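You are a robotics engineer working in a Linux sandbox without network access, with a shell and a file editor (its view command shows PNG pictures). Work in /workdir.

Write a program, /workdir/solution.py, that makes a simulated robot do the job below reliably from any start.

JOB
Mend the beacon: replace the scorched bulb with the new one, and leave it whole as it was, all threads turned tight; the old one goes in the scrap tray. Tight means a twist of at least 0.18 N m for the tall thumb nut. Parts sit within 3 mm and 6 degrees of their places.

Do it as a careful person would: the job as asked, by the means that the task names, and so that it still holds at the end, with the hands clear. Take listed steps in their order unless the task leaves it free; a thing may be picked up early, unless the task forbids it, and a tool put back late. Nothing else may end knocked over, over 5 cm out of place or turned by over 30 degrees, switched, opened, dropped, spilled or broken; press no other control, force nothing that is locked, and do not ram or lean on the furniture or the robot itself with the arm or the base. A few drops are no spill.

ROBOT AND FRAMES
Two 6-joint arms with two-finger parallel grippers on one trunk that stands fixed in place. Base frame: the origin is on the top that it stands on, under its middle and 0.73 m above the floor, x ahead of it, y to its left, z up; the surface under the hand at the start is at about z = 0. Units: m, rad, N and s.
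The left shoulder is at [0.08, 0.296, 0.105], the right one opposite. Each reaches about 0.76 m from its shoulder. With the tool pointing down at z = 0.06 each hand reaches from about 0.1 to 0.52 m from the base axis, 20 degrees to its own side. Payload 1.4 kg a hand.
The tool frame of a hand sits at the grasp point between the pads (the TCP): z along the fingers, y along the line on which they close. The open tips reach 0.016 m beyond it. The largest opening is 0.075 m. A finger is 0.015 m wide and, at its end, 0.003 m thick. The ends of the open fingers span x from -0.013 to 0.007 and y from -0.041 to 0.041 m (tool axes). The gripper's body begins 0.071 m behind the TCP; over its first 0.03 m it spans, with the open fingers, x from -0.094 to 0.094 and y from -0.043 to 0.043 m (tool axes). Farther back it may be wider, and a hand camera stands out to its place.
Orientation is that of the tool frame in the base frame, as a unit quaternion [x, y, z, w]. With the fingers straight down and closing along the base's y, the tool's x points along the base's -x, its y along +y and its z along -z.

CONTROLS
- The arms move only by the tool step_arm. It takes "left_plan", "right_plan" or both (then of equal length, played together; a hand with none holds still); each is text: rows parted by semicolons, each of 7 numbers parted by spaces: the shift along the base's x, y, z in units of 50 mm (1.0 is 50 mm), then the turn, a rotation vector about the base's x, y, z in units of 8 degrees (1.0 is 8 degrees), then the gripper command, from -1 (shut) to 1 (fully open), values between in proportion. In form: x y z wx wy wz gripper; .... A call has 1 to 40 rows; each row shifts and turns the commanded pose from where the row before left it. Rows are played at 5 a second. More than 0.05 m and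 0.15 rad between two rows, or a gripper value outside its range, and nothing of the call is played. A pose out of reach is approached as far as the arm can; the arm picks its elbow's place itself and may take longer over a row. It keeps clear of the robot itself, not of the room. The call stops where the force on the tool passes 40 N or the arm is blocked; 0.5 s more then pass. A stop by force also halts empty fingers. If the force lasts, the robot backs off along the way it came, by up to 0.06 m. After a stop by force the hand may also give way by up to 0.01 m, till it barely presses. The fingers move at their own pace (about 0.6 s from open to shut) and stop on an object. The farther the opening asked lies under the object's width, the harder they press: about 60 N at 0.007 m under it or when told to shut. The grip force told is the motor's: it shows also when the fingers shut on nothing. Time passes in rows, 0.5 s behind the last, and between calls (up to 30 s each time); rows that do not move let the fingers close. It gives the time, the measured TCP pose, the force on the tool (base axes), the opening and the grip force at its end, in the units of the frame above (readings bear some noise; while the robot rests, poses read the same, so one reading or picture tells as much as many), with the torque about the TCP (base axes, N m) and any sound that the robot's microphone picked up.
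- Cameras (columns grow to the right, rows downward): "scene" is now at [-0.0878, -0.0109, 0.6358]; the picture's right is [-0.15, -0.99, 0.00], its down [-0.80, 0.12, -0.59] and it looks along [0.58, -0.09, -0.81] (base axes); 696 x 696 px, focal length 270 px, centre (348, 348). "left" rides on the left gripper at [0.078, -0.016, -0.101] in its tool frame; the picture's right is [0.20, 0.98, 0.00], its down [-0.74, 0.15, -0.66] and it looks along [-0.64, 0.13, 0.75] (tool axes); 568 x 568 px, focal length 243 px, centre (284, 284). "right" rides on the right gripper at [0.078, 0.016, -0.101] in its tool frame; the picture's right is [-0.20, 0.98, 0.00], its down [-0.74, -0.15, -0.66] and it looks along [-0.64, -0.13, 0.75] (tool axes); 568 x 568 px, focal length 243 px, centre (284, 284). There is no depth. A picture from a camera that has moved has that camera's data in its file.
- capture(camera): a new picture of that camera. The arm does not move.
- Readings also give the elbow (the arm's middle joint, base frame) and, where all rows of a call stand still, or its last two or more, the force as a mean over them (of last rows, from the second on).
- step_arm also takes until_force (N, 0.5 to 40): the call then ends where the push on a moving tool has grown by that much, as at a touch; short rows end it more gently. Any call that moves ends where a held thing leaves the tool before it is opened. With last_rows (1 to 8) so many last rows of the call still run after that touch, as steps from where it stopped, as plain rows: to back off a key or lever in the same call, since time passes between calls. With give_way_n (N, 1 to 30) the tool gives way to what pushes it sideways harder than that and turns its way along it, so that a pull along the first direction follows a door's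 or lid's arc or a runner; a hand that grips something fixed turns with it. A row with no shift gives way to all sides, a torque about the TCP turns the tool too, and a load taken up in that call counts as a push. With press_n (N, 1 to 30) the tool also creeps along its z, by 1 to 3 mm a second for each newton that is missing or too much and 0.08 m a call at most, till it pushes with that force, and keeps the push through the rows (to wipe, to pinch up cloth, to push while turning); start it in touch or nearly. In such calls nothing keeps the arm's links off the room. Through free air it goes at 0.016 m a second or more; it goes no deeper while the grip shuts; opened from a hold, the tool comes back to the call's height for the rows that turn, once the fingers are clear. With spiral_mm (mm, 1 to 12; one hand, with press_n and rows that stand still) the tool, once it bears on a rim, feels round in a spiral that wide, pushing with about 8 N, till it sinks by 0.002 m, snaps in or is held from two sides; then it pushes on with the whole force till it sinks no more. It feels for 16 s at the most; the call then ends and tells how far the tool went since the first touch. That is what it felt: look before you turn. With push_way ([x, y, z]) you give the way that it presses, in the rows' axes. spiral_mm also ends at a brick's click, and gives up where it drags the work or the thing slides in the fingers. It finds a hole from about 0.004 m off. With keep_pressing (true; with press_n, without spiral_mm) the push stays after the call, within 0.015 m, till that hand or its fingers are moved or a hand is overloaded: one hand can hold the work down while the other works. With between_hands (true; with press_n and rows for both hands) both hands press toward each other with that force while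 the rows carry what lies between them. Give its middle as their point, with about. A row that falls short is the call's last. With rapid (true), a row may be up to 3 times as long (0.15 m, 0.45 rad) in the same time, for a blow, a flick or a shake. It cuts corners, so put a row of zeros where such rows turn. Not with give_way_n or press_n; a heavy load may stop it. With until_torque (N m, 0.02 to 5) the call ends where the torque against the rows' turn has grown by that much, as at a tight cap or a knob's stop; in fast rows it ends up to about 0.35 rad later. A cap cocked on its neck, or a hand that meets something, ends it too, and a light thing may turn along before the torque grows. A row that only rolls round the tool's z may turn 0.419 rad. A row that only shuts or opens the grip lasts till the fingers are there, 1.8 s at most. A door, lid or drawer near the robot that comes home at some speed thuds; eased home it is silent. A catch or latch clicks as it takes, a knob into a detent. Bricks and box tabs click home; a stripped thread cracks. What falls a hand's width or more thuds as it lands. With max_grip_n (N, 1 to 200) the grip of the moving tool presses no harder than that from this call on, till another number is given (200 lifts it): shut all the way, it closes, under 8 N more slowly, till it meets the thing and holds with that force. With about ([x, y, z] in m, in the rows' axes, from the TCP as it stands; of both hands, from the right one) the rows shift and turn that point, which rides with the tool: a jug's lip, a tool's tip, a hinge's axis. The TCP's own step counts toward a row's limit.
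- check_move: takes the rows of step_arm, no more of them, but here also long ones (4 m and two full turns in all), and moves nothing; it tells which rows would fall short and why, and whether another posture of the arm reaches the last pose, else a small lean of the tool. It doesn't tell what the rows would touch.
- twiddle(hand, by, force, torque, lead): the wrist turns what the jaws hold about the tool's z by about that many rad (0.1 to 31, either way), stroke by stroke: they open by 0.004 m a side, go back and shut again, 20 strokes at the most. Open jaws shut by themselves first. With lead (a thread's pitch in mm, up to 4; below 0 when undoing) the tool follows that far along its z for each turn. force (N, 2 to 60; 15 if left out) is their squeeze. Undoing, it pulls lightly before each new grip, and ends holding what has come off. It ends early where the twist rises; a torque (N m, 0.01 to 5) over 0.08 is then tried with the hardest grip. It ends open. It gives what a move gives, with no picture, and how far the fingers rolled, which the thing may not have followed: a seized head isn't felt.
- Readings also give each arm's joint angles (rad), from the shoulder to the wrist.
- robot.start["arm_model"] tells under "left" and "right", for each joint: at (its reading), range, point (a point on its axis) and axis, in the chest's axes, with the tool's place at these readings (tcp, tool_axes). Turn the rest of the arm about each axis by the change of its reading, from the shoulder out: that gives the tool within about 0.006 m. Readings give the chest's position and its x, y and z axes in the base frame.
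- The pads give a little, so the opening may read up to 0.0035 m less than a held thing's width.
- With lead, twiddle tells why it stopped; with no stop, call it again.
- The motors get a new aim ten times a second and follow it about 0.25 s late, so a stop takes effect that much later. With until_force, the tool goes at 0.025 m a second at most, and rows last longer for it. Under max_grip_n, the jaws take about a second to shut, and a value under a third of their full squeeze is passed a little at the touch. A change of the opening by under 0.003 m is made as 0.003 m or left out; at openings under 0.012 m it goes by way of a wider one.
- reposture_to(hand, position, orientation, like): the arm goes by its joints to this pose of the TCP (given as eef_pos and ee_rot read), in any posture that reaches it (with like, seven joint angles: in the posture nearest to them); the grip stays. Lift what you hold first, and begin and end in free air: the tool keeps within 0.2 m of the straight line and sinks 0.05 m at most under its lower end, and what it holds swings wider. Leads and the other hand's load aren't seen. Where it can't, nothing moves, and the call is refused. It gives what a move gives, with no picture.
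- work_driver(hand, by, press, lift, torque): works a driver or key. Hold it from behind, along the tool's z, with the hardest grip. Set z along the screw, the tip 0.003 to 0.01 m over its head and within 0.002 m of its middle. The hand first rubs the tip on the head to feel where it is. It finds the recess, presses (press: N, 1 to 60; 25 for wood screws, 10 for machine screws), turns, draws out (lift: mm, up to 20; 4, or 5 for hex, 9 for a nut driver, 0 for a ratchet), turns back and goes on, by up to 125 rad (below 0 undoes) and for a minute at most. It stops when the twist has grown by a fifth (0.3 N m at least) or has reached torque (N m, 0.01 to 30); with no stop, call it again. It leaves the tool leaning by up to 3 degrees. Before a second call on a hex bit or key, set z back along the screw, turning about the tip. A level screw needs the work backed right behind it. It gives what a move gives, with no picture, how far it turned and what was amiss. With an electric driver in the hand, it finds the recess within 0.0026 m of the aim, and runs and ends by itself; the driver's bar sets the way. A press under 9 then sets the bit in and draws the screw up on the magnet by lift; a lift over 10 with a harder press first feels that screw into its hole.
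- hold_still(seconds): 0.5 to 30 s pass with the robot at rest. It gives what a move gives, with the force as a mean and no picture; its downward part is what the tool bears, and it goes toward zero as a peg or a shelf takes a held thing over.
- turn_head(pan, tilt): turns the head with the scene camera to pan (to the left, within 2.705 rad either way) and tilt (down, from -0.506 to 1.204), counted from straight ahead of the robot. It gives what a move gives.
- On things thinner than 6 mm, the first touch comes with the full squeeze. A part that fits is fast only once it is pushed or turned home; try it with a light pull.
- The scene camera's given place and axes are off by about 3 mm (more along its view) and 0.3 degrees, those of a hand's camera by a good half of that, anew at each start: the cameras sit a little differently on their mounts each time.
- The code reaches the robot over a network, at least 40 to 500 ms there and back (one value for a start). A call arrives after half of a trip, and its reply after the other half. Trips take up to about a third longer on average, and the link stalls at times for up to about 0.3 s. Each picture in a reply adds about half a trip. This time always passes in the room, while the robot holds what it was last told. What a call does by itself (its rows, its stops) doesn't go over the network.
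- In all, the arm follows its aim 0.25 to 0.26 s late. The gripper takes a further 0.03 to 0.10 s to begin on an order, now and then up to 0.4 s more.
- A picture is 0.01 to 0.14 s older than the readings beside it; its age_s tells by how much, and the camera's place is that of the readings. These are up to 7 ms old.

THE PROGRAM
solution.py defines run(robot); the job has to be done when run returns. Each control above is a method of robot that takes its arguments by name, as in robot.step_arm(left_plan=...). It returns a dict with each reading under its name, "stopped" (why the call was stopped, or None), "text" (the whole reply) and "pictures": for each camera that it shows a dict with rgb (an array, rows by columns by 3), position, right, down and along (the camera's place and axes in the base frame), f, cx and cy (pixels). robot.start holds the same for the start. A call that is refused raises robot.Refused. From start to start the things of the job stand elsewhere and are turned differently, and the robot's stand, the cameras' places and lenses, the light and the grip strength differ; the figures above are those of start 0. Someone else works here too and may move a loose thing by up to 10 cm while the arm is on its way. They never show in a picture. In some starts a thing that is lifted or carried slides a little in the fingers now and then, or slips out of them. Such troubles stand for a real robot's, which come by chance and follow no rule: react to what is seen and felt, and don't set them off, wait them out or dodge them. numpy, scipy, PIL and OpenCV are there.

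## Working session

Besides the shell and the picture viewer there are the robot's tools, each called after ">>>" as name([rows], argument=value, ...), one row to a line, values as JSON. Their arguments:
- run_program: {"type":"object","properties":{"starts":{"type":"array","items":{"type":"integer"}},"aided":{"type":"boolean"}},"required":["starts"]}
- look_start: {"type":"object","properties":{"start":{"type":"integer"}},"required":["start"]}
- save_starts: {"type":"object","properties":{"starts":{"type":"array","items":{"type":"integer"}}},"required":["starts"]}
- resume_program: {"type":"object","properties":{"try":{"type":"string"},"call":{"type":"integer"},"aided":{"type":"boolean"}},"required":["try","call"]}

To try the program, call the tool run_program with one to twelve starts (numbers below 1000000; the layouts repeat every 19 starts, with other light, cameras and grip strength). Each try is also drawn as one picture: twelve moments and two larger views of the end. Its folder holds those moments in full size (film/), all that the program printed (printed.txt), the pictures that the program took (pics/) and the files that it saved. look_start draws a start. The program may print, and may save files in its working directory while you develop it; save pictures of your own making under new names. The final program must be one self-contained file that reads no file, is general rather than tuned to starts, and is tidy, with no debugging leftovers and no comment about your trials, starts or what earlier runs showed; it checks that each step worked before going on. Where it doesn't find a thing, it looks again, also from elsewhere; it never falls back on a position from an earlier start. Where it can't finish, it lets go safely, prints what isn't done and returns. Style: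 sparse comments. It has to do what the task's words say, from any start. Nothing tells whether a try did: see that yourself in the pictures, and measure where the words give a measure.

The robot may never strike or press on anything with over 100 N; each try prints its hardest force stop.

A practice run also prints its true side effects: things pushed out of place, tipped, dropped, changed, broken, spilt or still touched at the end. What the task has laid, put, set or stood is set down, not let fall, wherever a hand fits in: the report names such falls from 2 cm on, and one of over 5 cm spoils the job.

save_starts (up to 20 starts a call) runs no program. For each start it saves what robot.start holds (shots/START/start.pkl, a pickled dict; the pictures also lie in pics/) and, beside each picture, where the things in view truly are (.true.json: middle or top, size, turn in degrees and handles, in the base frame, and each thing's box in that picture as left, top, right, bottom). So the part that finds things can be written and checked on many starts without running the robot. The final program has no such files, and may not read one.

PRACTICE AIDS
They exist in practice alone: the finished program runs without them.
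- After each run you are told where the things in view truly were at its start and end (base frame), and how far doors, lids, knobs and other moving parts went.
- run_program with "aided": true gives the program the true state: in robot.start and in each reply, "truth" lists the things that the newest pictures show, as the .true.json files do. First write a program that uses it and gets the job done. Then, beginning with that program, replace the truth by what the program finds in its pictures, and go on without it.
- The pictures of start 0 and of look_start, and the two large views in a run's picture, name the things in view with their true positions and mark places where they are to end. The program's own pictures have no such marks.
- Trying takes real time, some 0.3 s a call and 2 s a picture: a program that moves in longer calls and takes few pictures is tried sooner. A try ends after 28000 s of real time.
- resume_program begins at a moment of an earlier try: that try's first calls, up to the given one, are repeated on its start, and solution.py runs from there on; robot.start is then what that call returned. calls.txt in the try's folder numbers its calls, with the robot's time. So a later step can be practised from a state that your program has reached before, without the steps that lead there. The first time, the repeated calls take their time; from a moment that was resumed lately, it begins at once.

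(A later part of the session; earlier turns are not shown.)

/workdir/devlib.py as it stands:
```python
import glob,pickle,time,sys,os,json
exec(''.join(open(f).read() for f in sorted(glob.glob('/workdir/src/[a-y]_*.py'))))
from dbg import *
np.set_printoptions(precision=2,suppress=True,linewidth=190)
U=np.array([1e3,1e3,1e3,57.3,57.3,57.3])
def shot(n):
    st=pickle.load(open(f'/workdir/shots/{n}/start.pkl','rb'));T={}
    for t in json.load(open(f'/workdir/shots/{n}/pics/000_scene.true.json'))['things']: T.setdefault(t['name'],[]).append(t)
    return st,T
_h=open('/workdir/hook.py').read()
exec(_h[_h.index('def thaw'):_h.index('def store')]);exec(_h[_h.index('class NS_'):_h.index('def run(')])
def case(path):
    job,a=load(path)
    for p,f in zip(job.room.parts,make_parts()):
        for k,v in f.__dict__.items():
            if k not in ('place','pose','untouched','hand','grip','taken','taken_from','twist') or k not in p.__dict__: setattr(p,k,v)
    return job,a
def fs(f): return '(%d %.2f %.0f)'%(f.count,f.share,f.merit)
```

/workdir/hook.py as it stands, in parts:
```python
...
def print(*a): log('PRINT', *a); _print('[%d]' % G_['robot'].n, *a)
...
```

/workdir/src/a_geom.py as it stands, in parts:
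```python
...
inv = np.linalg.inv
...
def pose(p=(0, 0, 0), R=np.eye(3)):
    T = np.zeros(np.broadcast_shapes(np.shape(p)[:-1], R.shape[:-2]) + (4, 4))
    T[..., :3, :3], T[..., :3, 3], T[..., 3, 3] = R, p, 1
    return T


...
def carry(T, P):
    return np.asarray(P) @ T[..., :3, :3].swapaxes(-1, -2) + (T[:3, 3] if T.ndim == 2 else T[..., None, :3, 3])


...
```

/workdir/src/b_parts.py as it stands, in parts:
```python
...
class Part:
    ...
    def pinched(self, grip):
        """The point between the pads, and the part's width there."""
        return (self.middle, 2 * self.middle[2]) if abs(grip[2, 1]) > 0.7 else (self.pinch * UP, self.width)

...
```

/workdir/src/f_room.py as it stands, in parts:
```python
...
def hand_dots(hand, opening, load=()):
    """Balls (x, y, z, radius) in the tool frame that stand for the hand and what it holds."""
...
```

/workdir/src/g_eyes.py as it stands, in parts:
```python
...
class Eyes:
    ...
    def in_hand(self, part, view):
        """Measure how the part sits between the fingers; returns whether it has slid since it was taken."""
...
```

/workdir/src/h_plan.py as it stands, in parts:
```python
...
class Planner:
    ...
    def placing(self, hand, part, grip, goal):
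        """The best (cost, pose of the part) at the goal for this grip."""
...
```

```bash
cd /workdir; cat src/d_arm.py src/e_rig.py; ls runs/025_start63/cases | tail -5
```

```text
# ---------------------------------------------------------------- the arms

class Chain:
    """Kinematics of one arm from the robot's own model."""

    def __init__(self, start, hand):
        m, used = start['arm_model'][hand], [0, 1, 3, 4, 5, 6]
        chest = pose(start['chest position'], square(np.array(start['chest axes']).T))
        self.at, self.range = np.array(m['at'])[used], np.array(m['range'])[used]
        self.points = carry(chest, np.array(m['point'])[used])
        self.axes = np.array([unit(a) for a in np.array(m['axis'])[used]]) @ chest[:3, :3].T
        self.tool = chest @ pose(m['tcp'], square(np.array(m['tool_axes']).T))
        self.foot = self.points[0, :2]
        self.ahead = heading(self.tool[:2, 3] - self.foot)
        self.cross = [np.cross(np.eye(3), axis) for axis in self.axes]

    def forward(self, q):
        """Tool pose, Jacobian and a point on each joint's axis; q may hold many postures."""
        R, t = np.eye(3), np.zeros(3)
        axes, points = np.zeros(q.shape + (3,)), np.zeros(q.shape + (3,))
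        for i, K in enumerate(self.cross):
            axes[..., i, :], points[..., i, :] = R @ self.axes[i], R @ self.points[i] + t
            a = (q[..., i] - self.at[i])[..., None, None]
            R = R @ (np.eye(3) + np.sin(a) * K + (1 - np.cos(a)) * (K @ K))
            t = points[..., i, :] - R @ self.points[i]
        T = pose(t, R) @ self.tool
        J = np.concatenate([np.cross(axes, T[..., None, :3, 3] - points), axes], -1)
        return T, J.swapaxes(-1, -2), points

    def solve(self, T, near=None):
        """Joint angles for tool poses T; NaN where there are none."""
        shape, T = T.shape[:-2] + (6,), T.reshape(-1, 4, 4)
        q = np.zeros((len(T), 6)) + ((0, 0.2, 1.7, 1.0, 1.57, 0) if near is None else near)
        if near is None:
            out = heading(T[:, :2, 3] - 0.15 * T[:, :2, 2] - self.foot)
            q[:, 0] = self.at[0] + wrap(out - self.ahead) * self.axes[0, 2]
            q[:, 5] = wrap(heading(np.cross(T[:, :3, 1], UP)) - out) * np.sign(self.axes[5, 2])
        k = np.arange(len(T))
        for _ in range(20):
            now, J, _ = self.forward(q[k])
            e = gap(now, T[k])
            off = np.abs(e).max(1) > 2e-5
            k, J, e = k[off], J[off], e[off]
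            if not len(k):
                break
            d = np.linalg.solve(J.swapaxes(1, 2) @ J + 1e-5 * np.eye(6), J.swapaxes(1, 2) @ e[..., None])[..., 0]
            q[k] += d / np.maximum(1, 2 * np.abs(d).max(1, keepdims=True))
        q[k] = np.nan
        return q.reshape(shape)

    def margin(self, q):
        return np.nan_to_num(np.minimum(q - self.range[:, 0], self.range[:, 1] - q).min(-1), nan=-1)

    def load(self, q):
        """Rough gravity torques on the joints."""
        T, J, points = self.forward(q)
        p = np.moveaxis(points, -2, 0)
        masses = [((p[1] + p[2]) / 2, 12, 2), ((p[2] + p[3]) / 2, 9, 3), (p[4], 4, 4),
                  ((p[5] + T[..., :3, 3]) / 2, 8, 6)]
        moments = sum(np.cross(at[..., None, :] - points, -weight * UP) * (np.arange(6) < joints)[:, None]
                      for at, weight, joints in masses)
        return (moments * J[..., 3:, :].swapaxes(-1, -2)).sum(-1)


MOUNT = {'left': pose((0.0775, -0.0159, -0.1007), spin(np.radians([-34.33, -27.95, 74.72]))),
         'right': pose((0.0774, 0.0162, -0.10145), spin(np.radians([-29.47, -36.25, 96.83])))}
PLAY = np.radians([0.1, 0.1, 0.1, 0.15, 0.15, 0.2])


class Calibration:
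    """Kalman filter over the beacon's place, each arm's joint offsets, sag and footing, and the cameras' mounts."""
    FIRST = {'left': 3, 'right': 25, 'scene': 47}

    def __init__(self, start):
        self.chain = {h: Chain(start, h) for h in HANDS}
        arm = np.r_[np.radians([0.7, 0.7, 0.7, 3.0, 2.0, 3.0]), 0.0006, 0.0006, 0.003, 0.0025,
                    [0.0012] * 3, [0.002] * 3, [0.0035] * 3, 0.007, 0.009, 0.004]
        root = np.diag(np.r_[0.02, 0.02, 0.15, arm, arm, [0.003] * 3, [0.005] * 3])
        self.x = np.zeros(len(root))
        for i in (self.FIRST[h] for h in HANDS):
            # What a wrist offset adds to the reach is made up for at the foot.
            root[i + 16, i + 3] = 0.25 * root[i + 3, i + 3]
            self.x[i + 6:i + 10] = 0.0007, 0.0001, 0.005, 0.002
        self.P = root @ root.T

    def beacon(self, x=None):
        return flat(*(self.x if x is None else x)[:3])

    def bend(self, hand, q, x=None):
        a = (self.x if x is None else x)[self.FIRST[hand]:]
        return a[:6] + np.r_[0, a[6:10], 0] * self.chain[hand].load(q)

    def mount(self, hand, x=None):
        a = (self.x if x is None else x)[self.FIRST[hand]:]
        return MOUNT[hand] @ exp6(a[10:16])

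    def footing(self, hand, x=None):
        a, foot = (self.x if x is None else x)[self.FIRST[hand]:], pose((*self.chain[hand].foot, 0))
        return foot @ exp6(a[16:22]) @ inv(foot)

    def arm(self, hand, q, x=None):
        """True tool pose and joint points at the joint readings q."""
        (T, _, points), F = self.chain[hand].forward(q + self.bend(hand, q, x)), self.footing(hand, x)
        return F @ T, carry(F, points)

    def tool(self, hand, q, x=None):
        return self.arm(hand, q, x)[0]

    def joints(self, hand, T, near=None):
        """Joint readings at which the tool truly is at T."""
        q = self.chain[hand].solve(inv(self.footing(hand)) @ T, None if near is None else near + self.bend(hand, near))
        return q - self.bend(hand, q - self.x[self.FIRST[hand]:][:6])

    def camera(self, view, x=None):
        x = self.x if x is None else x
        if view.name == 'scene':
            return view.given @ exp6(x[self.FIRST['scene']:])
        return self.tool(view.name, view.q, x) @ self.mount(view.name, x)

    def expect(self, seen):
        """Jacobian of the pose seen(x), as a small move in its own frame, with respect to the state."""
        back = inv(seen(self.x))
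        return np.array([log6(back @ seen(self.x + d)) / 1e-5 for d in 1e-5 * np.eye(len(self.x))]).T

    def learn(self, G, S, fit):
        PG = self.P @ G.T
        self.x = self.x + PG @ np.linalg.solve(S, fit.off)
        self.P = self.P - PG @ fit.info @ inv(np.eye(6) + S @ fit.info) @ PG.T
        self.P = (self.P + self.P.T) / 2

    def see_fingers(self, view, width):
        own, view.own = view.own, []
        G = self.expect(lambda x: inv(self.mount(view.name, x)))
        S = G @ self.P @ G.T + spread(1e-4, 1e-4, 1e-4, 5e-4, 5e-4, 5e-4)
        fit = Fit([view], fingers(width), view.T @ inv(self.mount(view.name)), S, reaches=(7, 5, 3, 2, 2))
        view.own = own
        if fit.count > 90:
            self.learn(G, S, fit)
        return fit

    def see_beacon(self, view, shape, others=()):
        """Fit the beacon in a view; a good fit teaches the filter and sets the view's pose."""
        B, before = self.beacon(), view.T
        view.T = self.camera(view)
        G = self.expect(lambda x: inv(self.camera(view, x)) @ self.beacon(x))
        S = G @ self.P @ G.T + spread(2e-4, 2e-4, 2e-4, 1e-3, 1e-3, 1e-3)
        if view.name != 'scene':
            T, J, _ = self.chain[view.name].forward(view.q)
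            S = S + doubt(B, pose(T[:3, 3]), J * PLAY)
        pixels = np.sqrt(np.trace(S[:3, :3])) * view.f / norm(view.T[:3, 3] - B[:3, 3])
        fit = Fit([view], shape, B, S, others, swing(view, shape, B, min(44, 2 * int(1.5 * pixels + 4))), (6, 5, 4, 3, 2, 2))
        if fit.share < 0.7:
            fit = max(fit, Fit([view], shape, B, S, others), Fit([view], shape, B, S, others, reaches=(10, 8, 6, 4, 3, 2, 2)),
                      key=lambda f: f.merit)
        fit.ok = fit.count > 45 and fit.share > 0.5 and fit.off @ np.linalg.solve(S, fit.off) < 80
        if fit.ok:
            seen = inv(view.T) @ fit.T
            self.learn(G, S, fit)
            before = self.beacon() @ inv(seen)
        view.T = before
        return fit


ROW_UNITS = np.r_[[0.05] * 3, [np.radians(8)] * 3]
STIFFNESS = np.array([80.0, 80.0, 80.0, 10.0, 10.0, 10.0])
SHAKE = np.radians([0.5, 0.7, 0.8, -0.7, 0.5, 0.6])
FADE = np.repeat(np.linspace(1, 0, 7) * (-1) ** np.arange(7), 2)


class Rig:
    """The robot, moved and read in true poses. A row is (commanded joints, opening)."""

    def __init__(self, robot):
        self.robot, self.now, self.heard = robot, dict(robot.start), ''
        self.cal = Calibration(robot.start)
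        self.chain = self.cal.chain
        self.aim = {h: self.q(h) for h in HANDS}
        self.opening = {h: FULL for h in HANDS}
        self.lead = {h: np.zeros(6) for h in HANDS}
        self.nudge = {h: np.zeros(6) for h in HANDS}

    def call(self, name, **args):
        reply = getattr(self.robot, name)(**args)
        self.now.update(reply)
        self.heard += ' '.join(line for line in reply['text'].split('\n') if line.startswith('heard'))
        return reply

    def reading(self, hand):
        return pose(self.now[hand + '_eef_pos'], Rotation.from_quat(self.now[hand + '_ee_rot']).as_matrix())

    def q(self, hand):
        told = np.array(self.now[hand + '_joint angles'])[[0, 1, 3, 4, 5, 6]]
        q = self.chain[hand].solve(self.reading(hand), told)
        return q if np.abs(q - told).max() < 0.03 else told

    def tool(self, hand, q=None):
        return shifted(self.cal.tool(hand, self.q(hand) if q is None else q), self.nudge[hand])

    def joints(self, hand, T):
        q = self.cal.joints(hand, shifted(T, -self.nudge[hand]), self.aim[hand])
        if self.chain[hand].margin(q).min() < 0:
            raise Setback('the %s hand cannot reach that far' % hand)
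        return q

    def width(self, hand):
        return self.now[hand + '_gripper_width']

    def twist(self, hand):
        return self.now[hand + '_ft_torque'][2]

    def look(self, name):
        view = View(self.call('capture', camera=name)['pictures'][name], name)
        if name == 'scene':
            view.T = self.cal.camera(view)
        else:
            view.q, view.T = self.q(name), self.tool(name) @ self.cal.mount(name)
            view.shut_out(moved(fingers(self.width(name)), inv(self.cal.mount(name))))
        return view

    def script(self, hand, rows):
        T = self.chain[hand].forward(np.array([self.aim[hand]] + [q for q, _ in rows]))[0]
        numbers = np.c_[gap(T[:-1], T[1:]) / ROW_UNITS, np.clip([2 * w / FULL - 1 for _, w in rows], -1, 1)]
        return {hand + '_plan': ';'.join(' '.join('%.4f' % v for v in row) for row in numbers)}

    def play(self, hand, rows, may_stop=False, **options):
        for i in range(0, len(rows), 40):
            batch = rows[i:i + 40]
            reply = self.call('step_arm', **self.script(hand, batch), **options)
            self.aim[hand], self.opening[hand] = batch[-1]
            if reply['stopped']:
                self.aim[hand] = self.q(hand)
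                if may_stop:
                    return True
                raise Setback('the %s hand was stopped: %s' % (hand, reply['stopped']))
        return False

    def allowed(self, hand, qs):
        """Whether the robot would go through these postures without shying from itself."""
        return 'fall short' not in self.call('check_move', **self.script(hand, [(q, self.opening[hand]) for q in qs]))['text']

    def anchor(self, hand):
        """Make the robot's command the pose that it reads now, so that the rows start from a known place."""
        T, q = self.reading(hand), self.q(hand)
        try:
            self.call('reposture_to', hand=hand, position=T[:3, 3].tolist(),
                      orientation=Rotation.from_matrix(T[:3, :3]).as_quat().tolist(),
                      like=list(self.now[hand + '_joint angles']))
        except self.robot.Refused:
            return
        self.aim[hand], self.lead[hand] = q, np.zeros(6)

    def rows(self, hand, qs, pace=0.03, swing=0.135, start=None, opening=None):
        """Cut a way through joint readings into rows."""
        chain, way = self.chain[hand], []
        q0 = self.aim[hand] if start is None else start
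        for q1 in np.array(qs) + self.lead[hand]:
            T = chain.forward(np.linspace(q0, q1, 9))[0]
            d = 8 * gap(T[:-1], T[1:])
            n = 1 + int(max(norm(d[:, :3], axis=1).max() / pace, norm(d[:, 3:], axis=1).max() / swing))
            way += list(np.linspace(q0, q1, n + 1)[1:])
            q0 = q1
        return [(q, self.opening[hand] if opening is None else opening) for q in way]

    def line(self, hand, T):
        start = self.tool(hand, self.aim[hand] - self.lead[hand])
        d = gap(start, T)
        n = 1 + int(max(norm(d[:3]) / 0.02, norm(d[3:]) / 0.13))
        return self.joints(hand, shifted(start, np.outer(np.arange(1, n + 1) / n, d)))

    def glide(self, hand, T, pace=0.02):
        rows = self.rows(hand, self.line(hand, T), pace)
        self.play(hand, rows + rows[-1:])

    def pushing(self, hand, q, force):
        """The command that makes the soft joints push down at q with that force."""
        return q - self.chain[hand].forward(q)[1][2] * force / STIFFNESS

    def creep(self, hand, T, force=0.0, pace=0.003):
        """Go slowly to T, shaking the joints out of their friction; returns how far above T the tool stays."""
        qs = self.line(hand, T)
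        rows = self.rows(hand, list(qs[:-1]) + [self.pushing(hand, qs[-1], force)], pace)
        rows += rows[-1:] * 5
        size = np.minimum(1, np.arange(len(rows))[::-1] / 2)
        self.play(hand, [(q + (-1) ** i * size[i] * SHAKE, w) for i, (q, w) in enumerate(rows)])
        return self.tool(hand)[2, 3] - T[2, 3]

    def settle(self, hand, T, within=0.0005, tries=3):
        """Come to rest exactly at T by a fading shake, leading the joints by what they still lack."""
        for gain in (1, 0.6, 0.6, 0.6)[:tries]:
            qs = self.line(hand, T)
            rows = self.rows(hand, qs, 0.01)
            self.play(hand, rows + [(rows[-1][0] + a * SHAKE, rows[-1][1]) for a in FADE])
            miss = gap(self.tool(hand), T)
            if norm(miss[:2]) < within and abs(miss[2]) < 2.4 * within and norm(miss[3:]) < 20 * within:
                break
            self.lead[hand] = np.clip(self.lead[hand] + gain * (qs[-1] - self.q(hand)), -0.035, 0.035)

    def jaws(self, hand, opening, force=200):
        self.play(hand, [(self.aim[hand], opening)] * 2, max_grip_n=force)
        return self.width(hand)

    def relax(self, hand):
        self.play(hand, self.rows(hand, [self.q(hand)], 0.005))


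0031_beacon.pkl
0034_beacon.pkl
0034_refind.pkl
0041_beacon.pkl
0041_in_hand.pkl
```

```bash
cd /workdir; cat > t_63.py <<'E'
from devlib import *
job,a=case('runs/025_start63/cases/0041_in_hand.pkl')
p,v=a; pl=job.plan
def info():
    g=p.grip; T=p.pose@g
    tips=carry(T,hand_dots('left',p.pinched(g)[1])[:,:3])[:,2].min()-carry(p.pose,p.V)[:,2].min()
    print('tips',tips,'inv grip',inv(g)[:3,3]*1e3,inv(g)[:3,2])
    for goal in ('lie','rest','stand'): print(goal,pl.placing(p.hand,p,p.grip,goal)[0])
info(); job.eyes.in_hand(p,v); info()
E
OMP_NUM_THREADS=1 python t_63.py
for s in 43 55 56 62 64 65; do echo == $s; grep -B3 'has moved' runs/025_start$s/trace.txt | grep 'refind\|PRINT' | cut -c1-170 | head -8; done
```

```text
tips 0.0028957109042673373 inv grip [-1.71 20.3   9.19] [-0. -1. -0.]
lie 3.9210644006652555
rest 1.8841548936528958
stand inf
tips 0.0008879751420064891 inv grip [-3.7  20.23  7.28] [-0.05 -1.   -0.01]
lie inf
rest inf
stand inf
== 43
[49 117]    refind new bulb (73 0.69 46) (79 0.69 49)  off [ 0.9 -1.7 -1.5 -0.1 -2.2  7.3] True err [-2.6 -1.4 -1.8] tilt 92/90
[49 117] PRINT bring the new bulb to the table: the new bulb has moved
== 55
[52 134]    refind new bulb (91 0.73 52) (88 0.69 56)  off [-2.   0.2 -0.4 -0.   3.7  1.4] True err [-0.3 -0.2 -0.3] tilt 92/90
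[52 134] PRINT bring the new bulb to the table: the new bulb has moved
[548 1410]    refind diffuser (38 0.47 14) (64 0.59 34) WIDE off [ 0.6 -0.1  0.6  0.  -0.6 -0. ] True err [ 197.3 -285.6    4.6] tilt 90/90
[548 1410] PRINT bring the diffuser to the seat: the diffuser has moved
[555 1423]    refind diffuser (41 0.29 8) (51 0.42 24) WIDE off [-1.4  0.4 -0.5 -0.1  0.4 -0. ] True err [ 188.2 -299.7    5.1] tilt 90/90
[555 1423] PRINT bring the diffuser to the seat: the diffuser has moved
[562 1437]    refind diffuser (20 0.19 -4) (53 0.48 29) WIDE off [-0.5  0.5 -0.6  0.4  2.2 -0. ] True err [ 195.3 -285.6    5.1] tilt 90/90
[562 1437] PRINT bring the diffuser to the seat: the diffuser has moved
== 56
[65 171]    refind new bulb (65 0.66 38) (83 0.75 55) WIDE off [-4.5  1.1  0.7  2.3  6.9 -3.7] True err [ 0.6 -1.2 -1.5] tilt 86/90
[65 171] PRINT bring the new bulb to the table: the new bulb has moved
[91 277]    refind new bulb (72 0.68 46) (81 0.69 49)  off [ 0.4 -0.3 -0.7  0.2 -0.4  4.3] True err [ 1.7 -1.1 -1.4] tilt 91/90
[91 277] PRINT bring the new bulb to the table: the new bulb has moved
== 62
[69 180]    refind new bulb (71 0.69 45) (85 0.70 48)  off [-0.1 -0.6 -1.8 -0.1 -2.  -6.2] True err [ 0.1 -0.6 -1.3] tilt 93/90
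[69 180] PRINT bring the new bulb to the table: the new bulb has moved
== 64
[112 301]    refind new bulb (100 0.86 57) (92 0.78 59)  off [-0.6 -0.3 -1.   0.5  0.7 -4.2] True err [ 0.8 -0.3 -1.3] tilt 90/90
[112 301] PRINT bring the new bulb to the table: the new bulb has moved
[119 316]    refind new bulb (86 0.78 52) (83 0.75 57)  off [-0.2 -0.3  0.5 -0.1 -0.4 -6. ] True err [ 1.  -0.8 -1.6] tilt 90/90
[119 316] PRINT bring the new bulb to the table: the new bulb has moved
[145 390]    refind new bulb (84 0.74 56) (87 0.75 59)  off [ 0.1 -0.6 -0.9 -2.2 -2.3 -1.1] True err [ 1.3 -0.6 -2. ] tilt 92/90
[145 390] PRINT bring the new bulb to the table: the new bulb has moved
[188 498]    refind new bulb (65 0.71 40) (74 0.70 40)  off [-0.3  0.  -0.8  0.3  0.   1.4] True err [ 1.2 -0.4 -1.3] tilt 92/90
[188 498] PRINT bring the new bulb to the table: the new bulb has moved
== 65
[22 68]    refind new bulb (74 0.63 45) (87 0.70 55)  off [ -1.2   0.4  -0.9   0.   -2.6 -12.7] True err [ 1.9  1.5 -1.3] tilt 93/90
[22 68] PRINT bring the new bulb to the table: the new bulb has moved
[51 170]    refind new bulb (57 0.60 25) (73 0.70 46) WIDE off [ 0.2 -0.5 -0.3  1.2 -0.5  1.1] True err [ 2.3  1.1 -1.9] tilt 92/90
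[51 170] PRINT bring the new bulb to the table: the new bulb has moved
[324 995]    refind diffuser (52 0.51 12) (37 0.39 5)  off [-0.7 -0.7 -0.3  0.1  0.  -0. ] True err [ 4.9 -1.5 -0.7] tilt 90/90
[324 995] PRINT bring the diffuser to the seat: the diffuser has moved
```

```bash
cd /workdir; cat ed.py; f(){ grep -v 'beacon .* True' runs/025_start$1/trace.txt | awk -F'[][ ]' -v a=$2 -v b=$3 '$2>=a && $2<=b' | grep -v 'jaws\|relax\|anchor\|creep\|settle' | cut -c1-180; }; grep -n 'PRINT\|DROP\|==' runs/025_start54/trace.txt | cut -c1-120 | head -40
```

```text
def sub(f,a,b):
    f='/workdir/'+(f if f.endswith('.py') else __import__('glob').glob('src/%s_*.py'%f)[0])
    s=open(f).read(); assert s.count(a)==1,(f,a[:80],s.count(a)); open(f,'w').write(s.replace(a,b))
def between(f,a,b,new):
    f='/workdir/'+(f if f.endswith('.py') else __import__('glob').glob('src/%s_*.py'%f)[0])
    s=open(f).read(); assert s.count(a)==1,(f,a[:80],s.count(a)); i=s.index(a); j=s.index(b,i+len(a)) if b else len(s); open(f,'w').write(s[:i]+new+s[j:])
1:[0 0] == 0 find the things
5:[5 6] == 1 stand the new bulb up
62:[63 152] == 2 take off the thumb nut
78:[91 270] == 3 take off the thumb nut
97:[123 408] == 4 take off the guard
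113:[140 447] == 5 take off the lens
130:[158 488] == 6 take off the diffuser
147:[176 526] == 7 put the scorched bulb in the tray
165:[194 562] == 8 fit the new bulb
187:[219 617] == 9 fit the diffuser
208:[240 662] == 10 fit the lens
218:[250 683] PRINT INJECT drop lens (0.221,-0.045,0.133 h-12 t16)
219:[252 688] PRINT bring the lens to the seat: injected
238:[268 725] PRINT bring the lens to the seat: the lens has moved
246:[275 743] PRINT bring the lens to the seat: the lens has moved
273:[305 820] PRINT INJECT drop lens (0.149,-0.129,0.068 h109 t-23)
274:[307 825] PRINT bring the lens to the seat: injected
294:[325 875] PRINT bring the lens to the seat: the grip on the lens reads 0.0535 m
314:[343 923] PRINT bring the lens to the seat: the grip on the lens reads 0.0541 m
334:[361 972] PRINT bring the lens to the seat: the grip on the lens reads 0.0531 m
354:[379 1021] PRINT bring the lens to the seat: the grip on the lens reads 0.0531 m
374:[397 1068] PRINT bring the lens to the seat: the grip on the lens reads 0.0535 m
394:[415 1117] PRINT bring the lens to the seat: the grip on the lens reads 0.0531 m
414:[433 1167] PRINT bring the lens to the seat: the grip on the lens reads 0.0528 m
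434:[451 1214] PRINT bring the lens to the seat: the grip on the lens reads 0.0538 m
454:[469 1263] PRINT bring the lens to the seat: the grip on the lens reads 0.0531 m
458:[473 1269] PRINT Stopped: could not bring the lens to the seat
```

```bash
cd /workdir; cat src/c_vision.py; cat show.py; cat x_drop.py
```

```text
# ---------------------------------------------------------------- outlines in pictures

class View:
    """A picture, the camera's pose, and what of the robot's own hand blocks the sight."""

    def __init__(self, picture, name):
        self.rgb, self.f, self.name = picture['rgb'], picture['f'], name
        self.c = np.array([picture['cx'], picture['cy']]) - 0.5
        self.given = pose(picture['position'], square(np.array([picture[k] for k in ('right', 'down', 'along')]).T))
        self.T, self.own = self.given, []
        self.last_row = self.rgb.shape[0] - 5 if name == 'scene' else 372
        self.blind = np.zeros(self.rgb.shape[:2], np.uint8)
        self.blind[self.last_row:] = 1
        rgb = self.rgb.astype(np.float32)
        tone = np.log(cv2.GaussianBlur(rgb, (0, 0), 1.0) + 12)
        self.F = np.dstack([cv2.GaussianBlur(rgb.mean(2), (0, 0), 0.7),
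                            tone[..., 0] - tone[..., 2], tone[..., 0] - tone[..., 1]])
        warm = np.ascontiguousarray(self.F[..., 1])
        self.specks = np.clip(cv2.morphologyEx(warm, cv2.MORPH_TOPHAT, np.ones((31, 31))) / 0.6 - 0.2, 0, 1)
        self._slopes = {}

    def shut_out(self, solids):
        self.own = solids
        for s in solids:
            cover(self.blind, self.flatten(s.V), 3)

    def flatten(self, Pc):
        return self.c + self.f * Pc[..., :2] / np.maximum(Pc[..., 2:], 1e-3)

    def pixel(self, P):
        return self.flatten(carry(inv(self.T), P))

    def ground(self, uv, z=0.0):
        uv = np.asarray(uv, float)
        d = np.concatenate([(uv - self.c) / self.f, np.ones(uv.shape[:-1] + (1,))], -1) @ self.T[:3, :3].T
        return self.T[:3, 3] + d * (z - self.T[2, 3]) / np.minimum(d[..., 2:], -1e-3)

    def inside(self, uv):
        return (uv > 4).all(-1) & (uv[..., 0] < self.rgb.shape[1] - 5) & (uv[..., 1] < self.last_row)

    def read(self, uv):
        at = [uv[..., 1], uv[..., 0]]
        return np.stack([map_coordinates(self.F[..., k], at, order=1, mode='nearest') for k in range(3)], -1)

    def slopes(self, blur):
        if blur not in self._slopes:
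            G = cv2.GaussianBlur(self.F, (0, 0), blur)
            g = np.stack([cv2.Sobel(G, -1, 1, 0), cv2.Sobel(G, -1, 0, 1)], -1) * (0.5 + blur) / 4
            g[..., 0, :] /= G[..., :1] + 25
            g[self.blind > 0] = 0
            self._slopes[blur] = g
        return self._slopes[blur]


def cover(mask, uv, border):
    hull = cv2.convexHull(np.clip(uv, -3000, 3000).round().astype(np.int32))
    cv2.fillConvexPoly(mask, hull, 1)
    cv2.polylines(mask, [hull], True, 1, 2 * border + 1)


KINDS = ('dark', 'warm', 'bulb', 'red', 'yellow', 'chip', 'light', 'any')
SEEN = 0.4


def strength(kind, g):
    """How well a step g (inside minus outside: lightness, warmth, redness) suits an outline of that kind."""
    light, warm, red = g[..., 0], g[..., 1], g[..., 2]
    either = norm(g, axis=-1)
    return np.choose(kind, [-light, 0.7 * np.abs(light) + 2.5 * warm, either, 0.3 * red - light, 0.5 * warm, warm, light, either])


def speckle(view, T, shifts=np.zeros((1, 3))):
    """How well the new bulb's yellow chips show at pose T, by shift and by turn about its axis in steps of 10 degrees."""
    eye = carry(inv(T), view.T[:3, 3])

    def yellow(rings, n, normal=None):
        P = lathe(*rings, n=n)
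        normal = P * (1, 1, 0) / norm(P[:, :2], axis=1, keepdims=True) if normal is None else normal
        weight = np.maximum(((eye - P) * normal).sum(1) / norm(eye) - 0.1, 0)
        seen = np.zeros((len(shifts), len(P)))
        uv = view.pixel(carry(T, P[weight > 0]) + shifts[:, None])
        seen[:, weight > 0] = map_coordinates(view.specks, [uv[..., 1], uv[..., 0]], order=0)
        return np.array([seen * weight, 0 * seen + weight]).reshape(2, len(shifts), -1, 6).sum(2)

    chips = yellow([(0.0106, z) for z in CHIP_ROWS], 36)
    on = chips + yellow([(0.0032, 0.0406)], 6, UP).sum(2, keepdims=True)
    plain = (yellow([(0.01, 0.016), (0.01, 0.0239), (0.01, 0.0309), (0.0075, 0.005), (0.0075, 0.011)], 18)
             + yellow([(0.007, 0.0404)], 18, UP) + yellow([(0.005, 0)], 18, -UP))
    off = np.roll(chips, 3, 2) + plain.mean(2, keepdims=True)
    return on[0] / (on[1] + 0.5) - off[0] / (off[1] + 0.5)


def outline(view, shape, T, others=(), step=2.5, hide=True):
    """Visible outline of a shape: points in its own frame, outward normals in the picture, kinds, pieces."""
    M = inv(view.T) @ T
    found = []
    for i, s in enumerate(shape):
        Pc = carry(M, s.V)
        if s.kind is None or Pc[:, 2].min() < 0.005:
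            continue
        uv = view.flatten(Pc)
        a = cv2.convexHull(uv.astype(np.float32), returnPoints=False).ravel()
        b = np.roll(a, -1)
        side = norm(uv[b] - uv[a], axis=1) + 1e-9
        ends = np.r_[0, np.cumsum(side)]
        at = np.arange(step / 2, min(ends[-1], 4000), step)
        k = np.searchsorted(ends, at) - 1
        a, b, t = a[k], b[k], (at - ends[k]) / side[k]
        t = (t * Pc[a, 2] / (t * Pc[a, 2] + (1 - t) * Pc[b, 2]))[:, None]
        n = (uv[b] - uv[a])[:, ::-1] * (1, -1) / side[k, None]
        n *= np.sign(((uv[a] - uv.mean(0)) * n).sum(1))[:, None]
        found.append((s.V[a] * (1 - t) + s.V[b] * t, n, np.full(len(k), KINDS.index(s.kind)), np.full(len(k), i)))
    if not found:
        return np.zeros((0, 3)), np.zeros((0, 2)), np.zeros(0, int), np.zeros(0, int)
    P, n, kind, piece = (np.concatenate(x) for x in zip(*found))
    Pc = carry(M, P)
    ok = carry(T, P)[:, 2] > -0.003
    screens = [(s, T) for s in shape] + [(s, np.eye(4)) for s in others]
    if hide:
        ok &= view.inside(view.flatten(Pc))
        screens += [(s, view.T) for s in view.own]
    pixel = np.c_[n, np.zeros(len(n))] * Pc[:, 2:] / view.f @ M[:3, :3]
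    rays = carry(T, np.vstack([P, P + 2.2 * pixel, P - 2.2 * pixel]))
    slack = np.repeat([3e-4, 2e-3, 2e-3], len(P))
    for i, (s, S) in enumerate(screens):
        back = inv(S)
        ok &= ~s.hides(carry(back, view.T[:3, 3]), carry(back, rays), slack).reshape(3, -1).any(0) | (piece == i)
    return P[ok], n[ok], kind[ok], piece[ok]


def nearest_edges(view, uv, n, kind, reach):
    s = np.arange(-reach - 1.5, reach + 1.51, 0.5)
    F = view.read(uv[:, None] + s[None, :, None] * n[:, None])
    g = F[:, :-4] - F[:, 4:]
    g[..., 0] /= F[..., 0].mean(1, keepdims=True) + 25
    s, score = s[2:-2], strength(kind[:, None], g)
    peak = (score[:, 1:-1] >= score[:, :-2]) & (score[:, 1:-1] >= score[:, 2:])
    k = np.argmax(np.clip(score[:, 1:-1], 0, None) * np.exp(-0.75 * (s[1:-1] / reach) ** 2) * peak, 1) + 1
    i = np.arange(len(k))
    a, b, c = score[i, k - 1], score[i, k], score[i, k + 1]
    d = s[k] + 0.5 * np.clip(0.5 * (a - c) / np.minimum(a - 2 * b + c, -1e-9), -1, 1)
    return d, np.clip((b - 0.03) / 0.1, 0, 1) * peak[i, k - 1]


class Fit:
    """Pose of a shape that lays its outline on the edges in some views, given a prior (mean T0, covariance S)."""

    def __init__(self, views, shape, T0, S, others=(), start=None, reaches=(4, 3, 2, 2)):
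        self.T, self.views = T0 if start is None else start, views
        prior = inv(S)
        for reach in reaches:
            self.marks = []
            for v in views:
                P, n, kind, piece = outline(v, shape, self.T, others)
                uv = v.pixel(carry(self.T, P))
                d, w = nearest_edges(v, uv, n, kind, reach)
                self.marks.append([P, n, uv + d[:, None] * n, w, d, piece])
            for _ in range(5):
                self.info, pull = np.zeros((6, 6)), np.zeros(6)
                for v, m in zip(views, self.marks):
                    P, n, target, w = m[:4]
                    M = inv(v.T) @ self.T
                    Pc = carry(M, P)
                    m[4] = r = ((target - v.flatten(Pc)) * n).sum(1)
                    g = v.f / Pc[:, 2:] * np.c_[n, -(n * Pc[:, :2]).sum(1) / Pc[:, 2]] @ M[:3, :3]
                    J, W = np.c_[g, np.cross(P, g)], 2 * w / (1 + (r / (0.3 * reach)) ** 2) ** 2
                    self.info += J.T @ (J * W[:, None])
                    pull += J.T @ (W * r)
                off = log6(inv(T0) @ self.T)
                self.T = self.T @ exp6(np.linalg.solve(self.info + prior, pull - prior @ off))
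        self.off = log6(inv(T0) @ self.T)
        self.cov = inv(self.info + prior)
        self.good = np.concatenate([(m[3] > 0.2) & (np.abs(m[4]) < 0.9) for m in self.marks])
        self.count = int(self.good.sum())
        self.share = self.count / max(len(self.good), 12)
        self.merit = sum((m[3] * np.exp(-m[4] ** 2) - 0.2).sum() for m in self.marks)


def scores(view, P, n, kind, blur, cap=0.1):
    """Mean edge support of outline points P (hypotheses by points by 3, world) with picture normals n."""
    uv = view.pixel(P)
    seen = view.inside(uv)
    ij = np.clip(np.round(uv).astype(int), 0, view.rgb.shape[0] - 1)
    g = -(view.slopes(blur)[ij[..., 1], ij[..., 0]] * n[..., None, :]).sum(-1)
    s = strength(kind, g)
    return (s / (np.abs(s) + cap) * seen).sum(-1) / max(len(kind), 1)


def swing(view, shape, T, span, others=()):
    """Best start for a fit among small swings of the camera, up to span pixels."""
    P, n, kind, _ = outline(view, shape, T, others, step=5, hide=False)
    Pc = carry(inv(view.T) @ T, P)
    line = np.arange(-span, span + 0.1, 2) / view.f
    turns = spin(np.transpose(grid(line, line, np.radians([-5, -2.5, 0, 2.5, 5]) if span > 12 else [0])))
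    s = np.concatenate([scores(view, carry(view.T, Pc @ R.swapaxes(1, 2)), n, kind, 1.3)
                        for R in np.array_split(turns, 1 + len(turns) // 500)])
    return view.T @ pose(R=turns[s.argmax()]) @ inv(view.T) @ T


def hunt(view, shape, guesses, span, others=(), blur=1.0, plane=np.eye(3)[:2]):
    """Slide each guessed pose in a plane, up to span either way: (edge support, pose), the best first."""
    step = max(1.1 * blur * norm(guesses[0][:3, 3] - view.T[:3, 3]) / view.f, span / 40)
    line = np.arange(-int(span / step), int(span / step) + 1) * step
    shifts = np.transpose(grid(line, line)) @ plane
    found = []
    for T in guesses:
        P, n, kind, _ = outline(view, shape, T, others, step=2, hide=False)
        k = slice(0, None, 1 + len(P) // 120)
        s = scores(view, carry(T, P[k]) + shifts[:, None], n[k], kind[k], blur)
        if shape[0].kind == 'bulb':
            s = 0.7 * s + speckle(view, T, shifts).max(1)
        found.append((s.max(), shifted(T, shifts[s.argmax()])))
    return sorted(found, key=lambda f: -f[0])


def peaks(measure, size, count, least):
    """Pixels where a picture-sized measure, blurred by size, is highest."""
    soft = cv2.GaussianBlur(measure.astype(np.float32), (0, 0), size)
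    rows, columns = np.nonzero((soft >= cv2.dilate(soft, np.ones((2 * int(2 * size) + 1,) * 2))) & (soft > least))
    return np.c_[columns, rows][np.argsort(-soft[rows, columns])[:count]]


def spread(*sigmas):
    return np.diag(np.square(sigmas))


import cv2,glob,sys
from dbg import tile
fs=[]
for a in sys.argv[1:]:
    if '_' in a: run='/workdir/runs/'+a
    else: fs+=sorted(glob.glob(run+'/fits/%04d_*'%int(a)))
tile([cv2.imread(f)[...,::-1] for f in fs],cols=3 if len(fs)!=4 else 2,size=520,names=[f.split('/')[-3][-3:]+' '+f.split('/')[-1] for f in fs])

def setup(job):
    rng = np.random.default_rng(int(abs(job.rig.now['left_eef_pos'][1] * 1e4 + job.rig.now['right_eef_pos'][0] * 1e7)))
    st = dict(left=None, n=0)
    lift, play = Job.lift, Rig.play
    def new_lift(self, hand, part):
        st['left'] = int(rng.integers(2, 16) if part.place not in ('seat', 'perch') else rng.integers(6, 32)) if rng.uniform() < 0.27 and st['n'] < 4 else None
        return lift(self, hand, part)
    def new_play(self, hand, rows, *a, **k):
        if st['left'] is not None and job.held():
            if st['left'] < len(rows):
                if st['left']: play(self, hand, rows[:st['left']])
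                st['left'] = None; st['n'] += 1
                print('INJECT drop', job.held().name, desc(self.tool(hand)))
                w = self.opening[hand]
                play(self, hand, [(self.aim[hand], min(FULL, self.width(hand) + 0.012))] * 3)
                play(self, hand, [(self.aim[hand], w)] * 3)
                raise Setback('injected')
            st['left'] -= len(rows)
        return play(self, hand, rows, *a, **k)
    Job.lift, Rig.play = new_lift, new_play
```

```bash
cd /workdir; f(){ grep -v 'beacon .* True' runs/025_start$1/trace.txt | awk -F'[][ ]' -v a=$2 -v b=$3 '$2>=a && $2<=b' | grep -v 'relax\|anchor\|creep\|settle' | cut -c1-180; }; f 54 250 345; ls runs/025_start54/fits | sed -n 28,45p
```

```text
[250 683] PRINT INJECT drop lens (0.221,-0.045,0.133 h-12 t16)
[252 688] PRINT bring the lens to the seat: injected
[254 690]    jaws [0.011] 0.0109 0.0
[256 692] travel right (0.233,-0.004,0.147 h60 t9)
[258 695] travel right home
[260 702]    sightings scene [[0.082, -0.046, 0.026], [0.083, -0.047, 0.026]]
[260 702] travel left (0.077,-0.034,0.110 h-69 t9)
[262 708] travel left (0.081,-0.028,0.111 h-122 t9)
[264 712] confirm lens True table err [ 1.1 -0.1  0.3] tilt 178/180
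[264 712] travel right (0.077,-0.041,0.070 h-40 t-35)
[264 712] travel left home
[267 725]    jaws [0.061] 0.0604 0.1
[268 725]    beacon right False (34 0.63 23) [-2.2 -1.   0.2 -0.1  0.2  0.2]
[268 725]    refind lens (4 0.04 -16) (98 0.81 71) WIDE off [ 0.4 -0.4  3.8  0.1 -0.3 -0. ] True err [1.1 1.9 3.8] tilt 0/180
[268 725] PRINT bring the lens to the seat: the lens has moved
[270 732]    jaws [0.0704] 0.0706 0.0
[272 736] travel right (0.062,-0.044,0.088 h148 t29)
[274 743]    jaws [0.061] 0.0604 0.1
[275 743]    beacon right False (0 0.00 0) [ 0.  0. -0.  0.  0.  0.]
[275 743]    refind lens (19 0.12 -13) (78 0.58 45) WIDE off [-0.2 -0.  -1.5  0.2  0.4  0. ] True err [0.5 2.4 1.5] tilt 180/180
[275 743] PRINT bring the lens to the seat: the lens has moved
[277 751]    jaws [0.0704] 0.0706 0.1
[279 754] travel right (0.061,-0.048,0.071 h-38 t-34)
[281 765]    jaws [0.061] 0.0604 0.1
[282 765]    beacon right False (20 1.00 15) [-1.6  0.2  1.   0.1  0.2  0.1]
[282 765]    refind lens (91 0.75 62) (91 0.75 62)  off [ 0.6 -2.   1.  -0.1 -0.1  0. ] True err [2.4 1.8 0.4] tilt 179/180
[286 778]    jaws [0.0, 30.0] 0.0455 26.3
[287 780] travel right (0.159,-0.136,0.076 h110 t52)
[289 785]    in_hand lens (140 0.79 100) (142 0.80 101)  off [-0.4  0.7 -0.1  0.1  0.   0. ] False err [3.6 1.1 0.2] tilt 95/94
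[294 794]    jaws [0.061] 0.0604 0.2
[296 796]    refind lens (171 0.92 128) (171 0.92 128)  off [-1.1  0.6 -0.4  0.4  0.2 -0. ] True err [2.9 0.7 0.6] tilt 97/96
[296 796] travel right (0.157,-0.131,0.077 h110 t-29)
[298 806]    jaws [0.061] 0.0604 0.1
[299 806]    refind lens (42 0.46 22) (46 0.52 29)  off [-0.5 -0.2 -1.2 -0.1 -0.1  0. ] True err [ 2.8 -0.6  0.5] tilt 97/96
[303 817]    jaws [0.0, 30.0] 0.0455 26.1
[304 819] travel right (0.122,-0.043,0.090 h129 t56)
[305 820] PRINT INJECT drop lens (0.149,-0.129,0.068 h109 t-23)
[307 825] PRINT bring the lens to the seat: injected
[309 827]    jaws [0.01] 0.0099 0.2
[311 830] travel right home
[313 834]    sightings scene [[0.127, -0.094, 0.027], [0.138, -0.096, 0.027]]
[313 834] travel left (0.118,-0.085,0.111 h-46 t9)
[315 840] travel left (0.139,-0.083,0.111 h-114 t9)
[317 846] confirm lens True table err [0.8 0.6 0.5] tilt 180/180
[317 846] travel right (0.136,-0.098,0.070 h128 t34)
[317 846] travel left home
[320 862]    jaws [0.061] 0.0607 0.0
[321 862]    refind lens (99 0.83 68) (99 0.83 68)  off [-3.1 -0.9  0.3 -0.2  0.1 -0. ] True err [2.7 1.3 0.1] tilt 180/180
[325 875]    jaws [0.0, 30.0] 0.0535 26.5
[325 875] PRINT bring the lens to the seat: the grip on the lens reads 0.0535 m
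[327 877]    jaws [0.0635] 0.0634 0.1
[329 881] travel right home
[331 885]    sightings scene [[0.123, -0.095, 0.027], [0.133, -0.096, 0.027]]
[331 885] travel left (0.114,-0.086,0.111 h-47 t9)
[333 892] travel left (0.134,-0.084,0.111 h-115 t9)
[335 897] confirm lens True table err [1.1 0.4 0.7] tilt 180/180
[335 897] travel right (0.124,-0.096,0.070 h11 t34)
[335 897] travel left home
[338 910]    jaws [0.061] 0.0604 0.0
[339 910]    refind lens (111 0.90 72) (112 0.90 74)  off [ 1.  -0.2  0.2 -0.1 -0.1  0. ] True err [1.9 0.9 0.5] tilt 180/180
[343 923]    jaws [0.0, 30.0] 0.0541 26.5
[343 923] PRINT bring the lens to the seat: the grip on the lens reads 0.0541 m
[345 924]    jaws [0.0641] 0.064 0.0
0244_refind_lens.jpg
0268_beacon.jpg
0268_refind_lens.jpg
0275_refind_lens.jpg
0282_refind_lens.jpg
0289_in_hand_lens.jpg
0296_refind_lens.jpg
0299_refind_lens.jpg
0321_refind_lens.jpg
0339_refind_lens.jpg
0357_refind_lens.jpg
0375_refind_lens.jpg
0393_refind_lens.jpg
0411_refind_lens.jpg
0429_refind_lens.jpg
0447_refind_lens.jpg
0465_refind_lens.jpg
```

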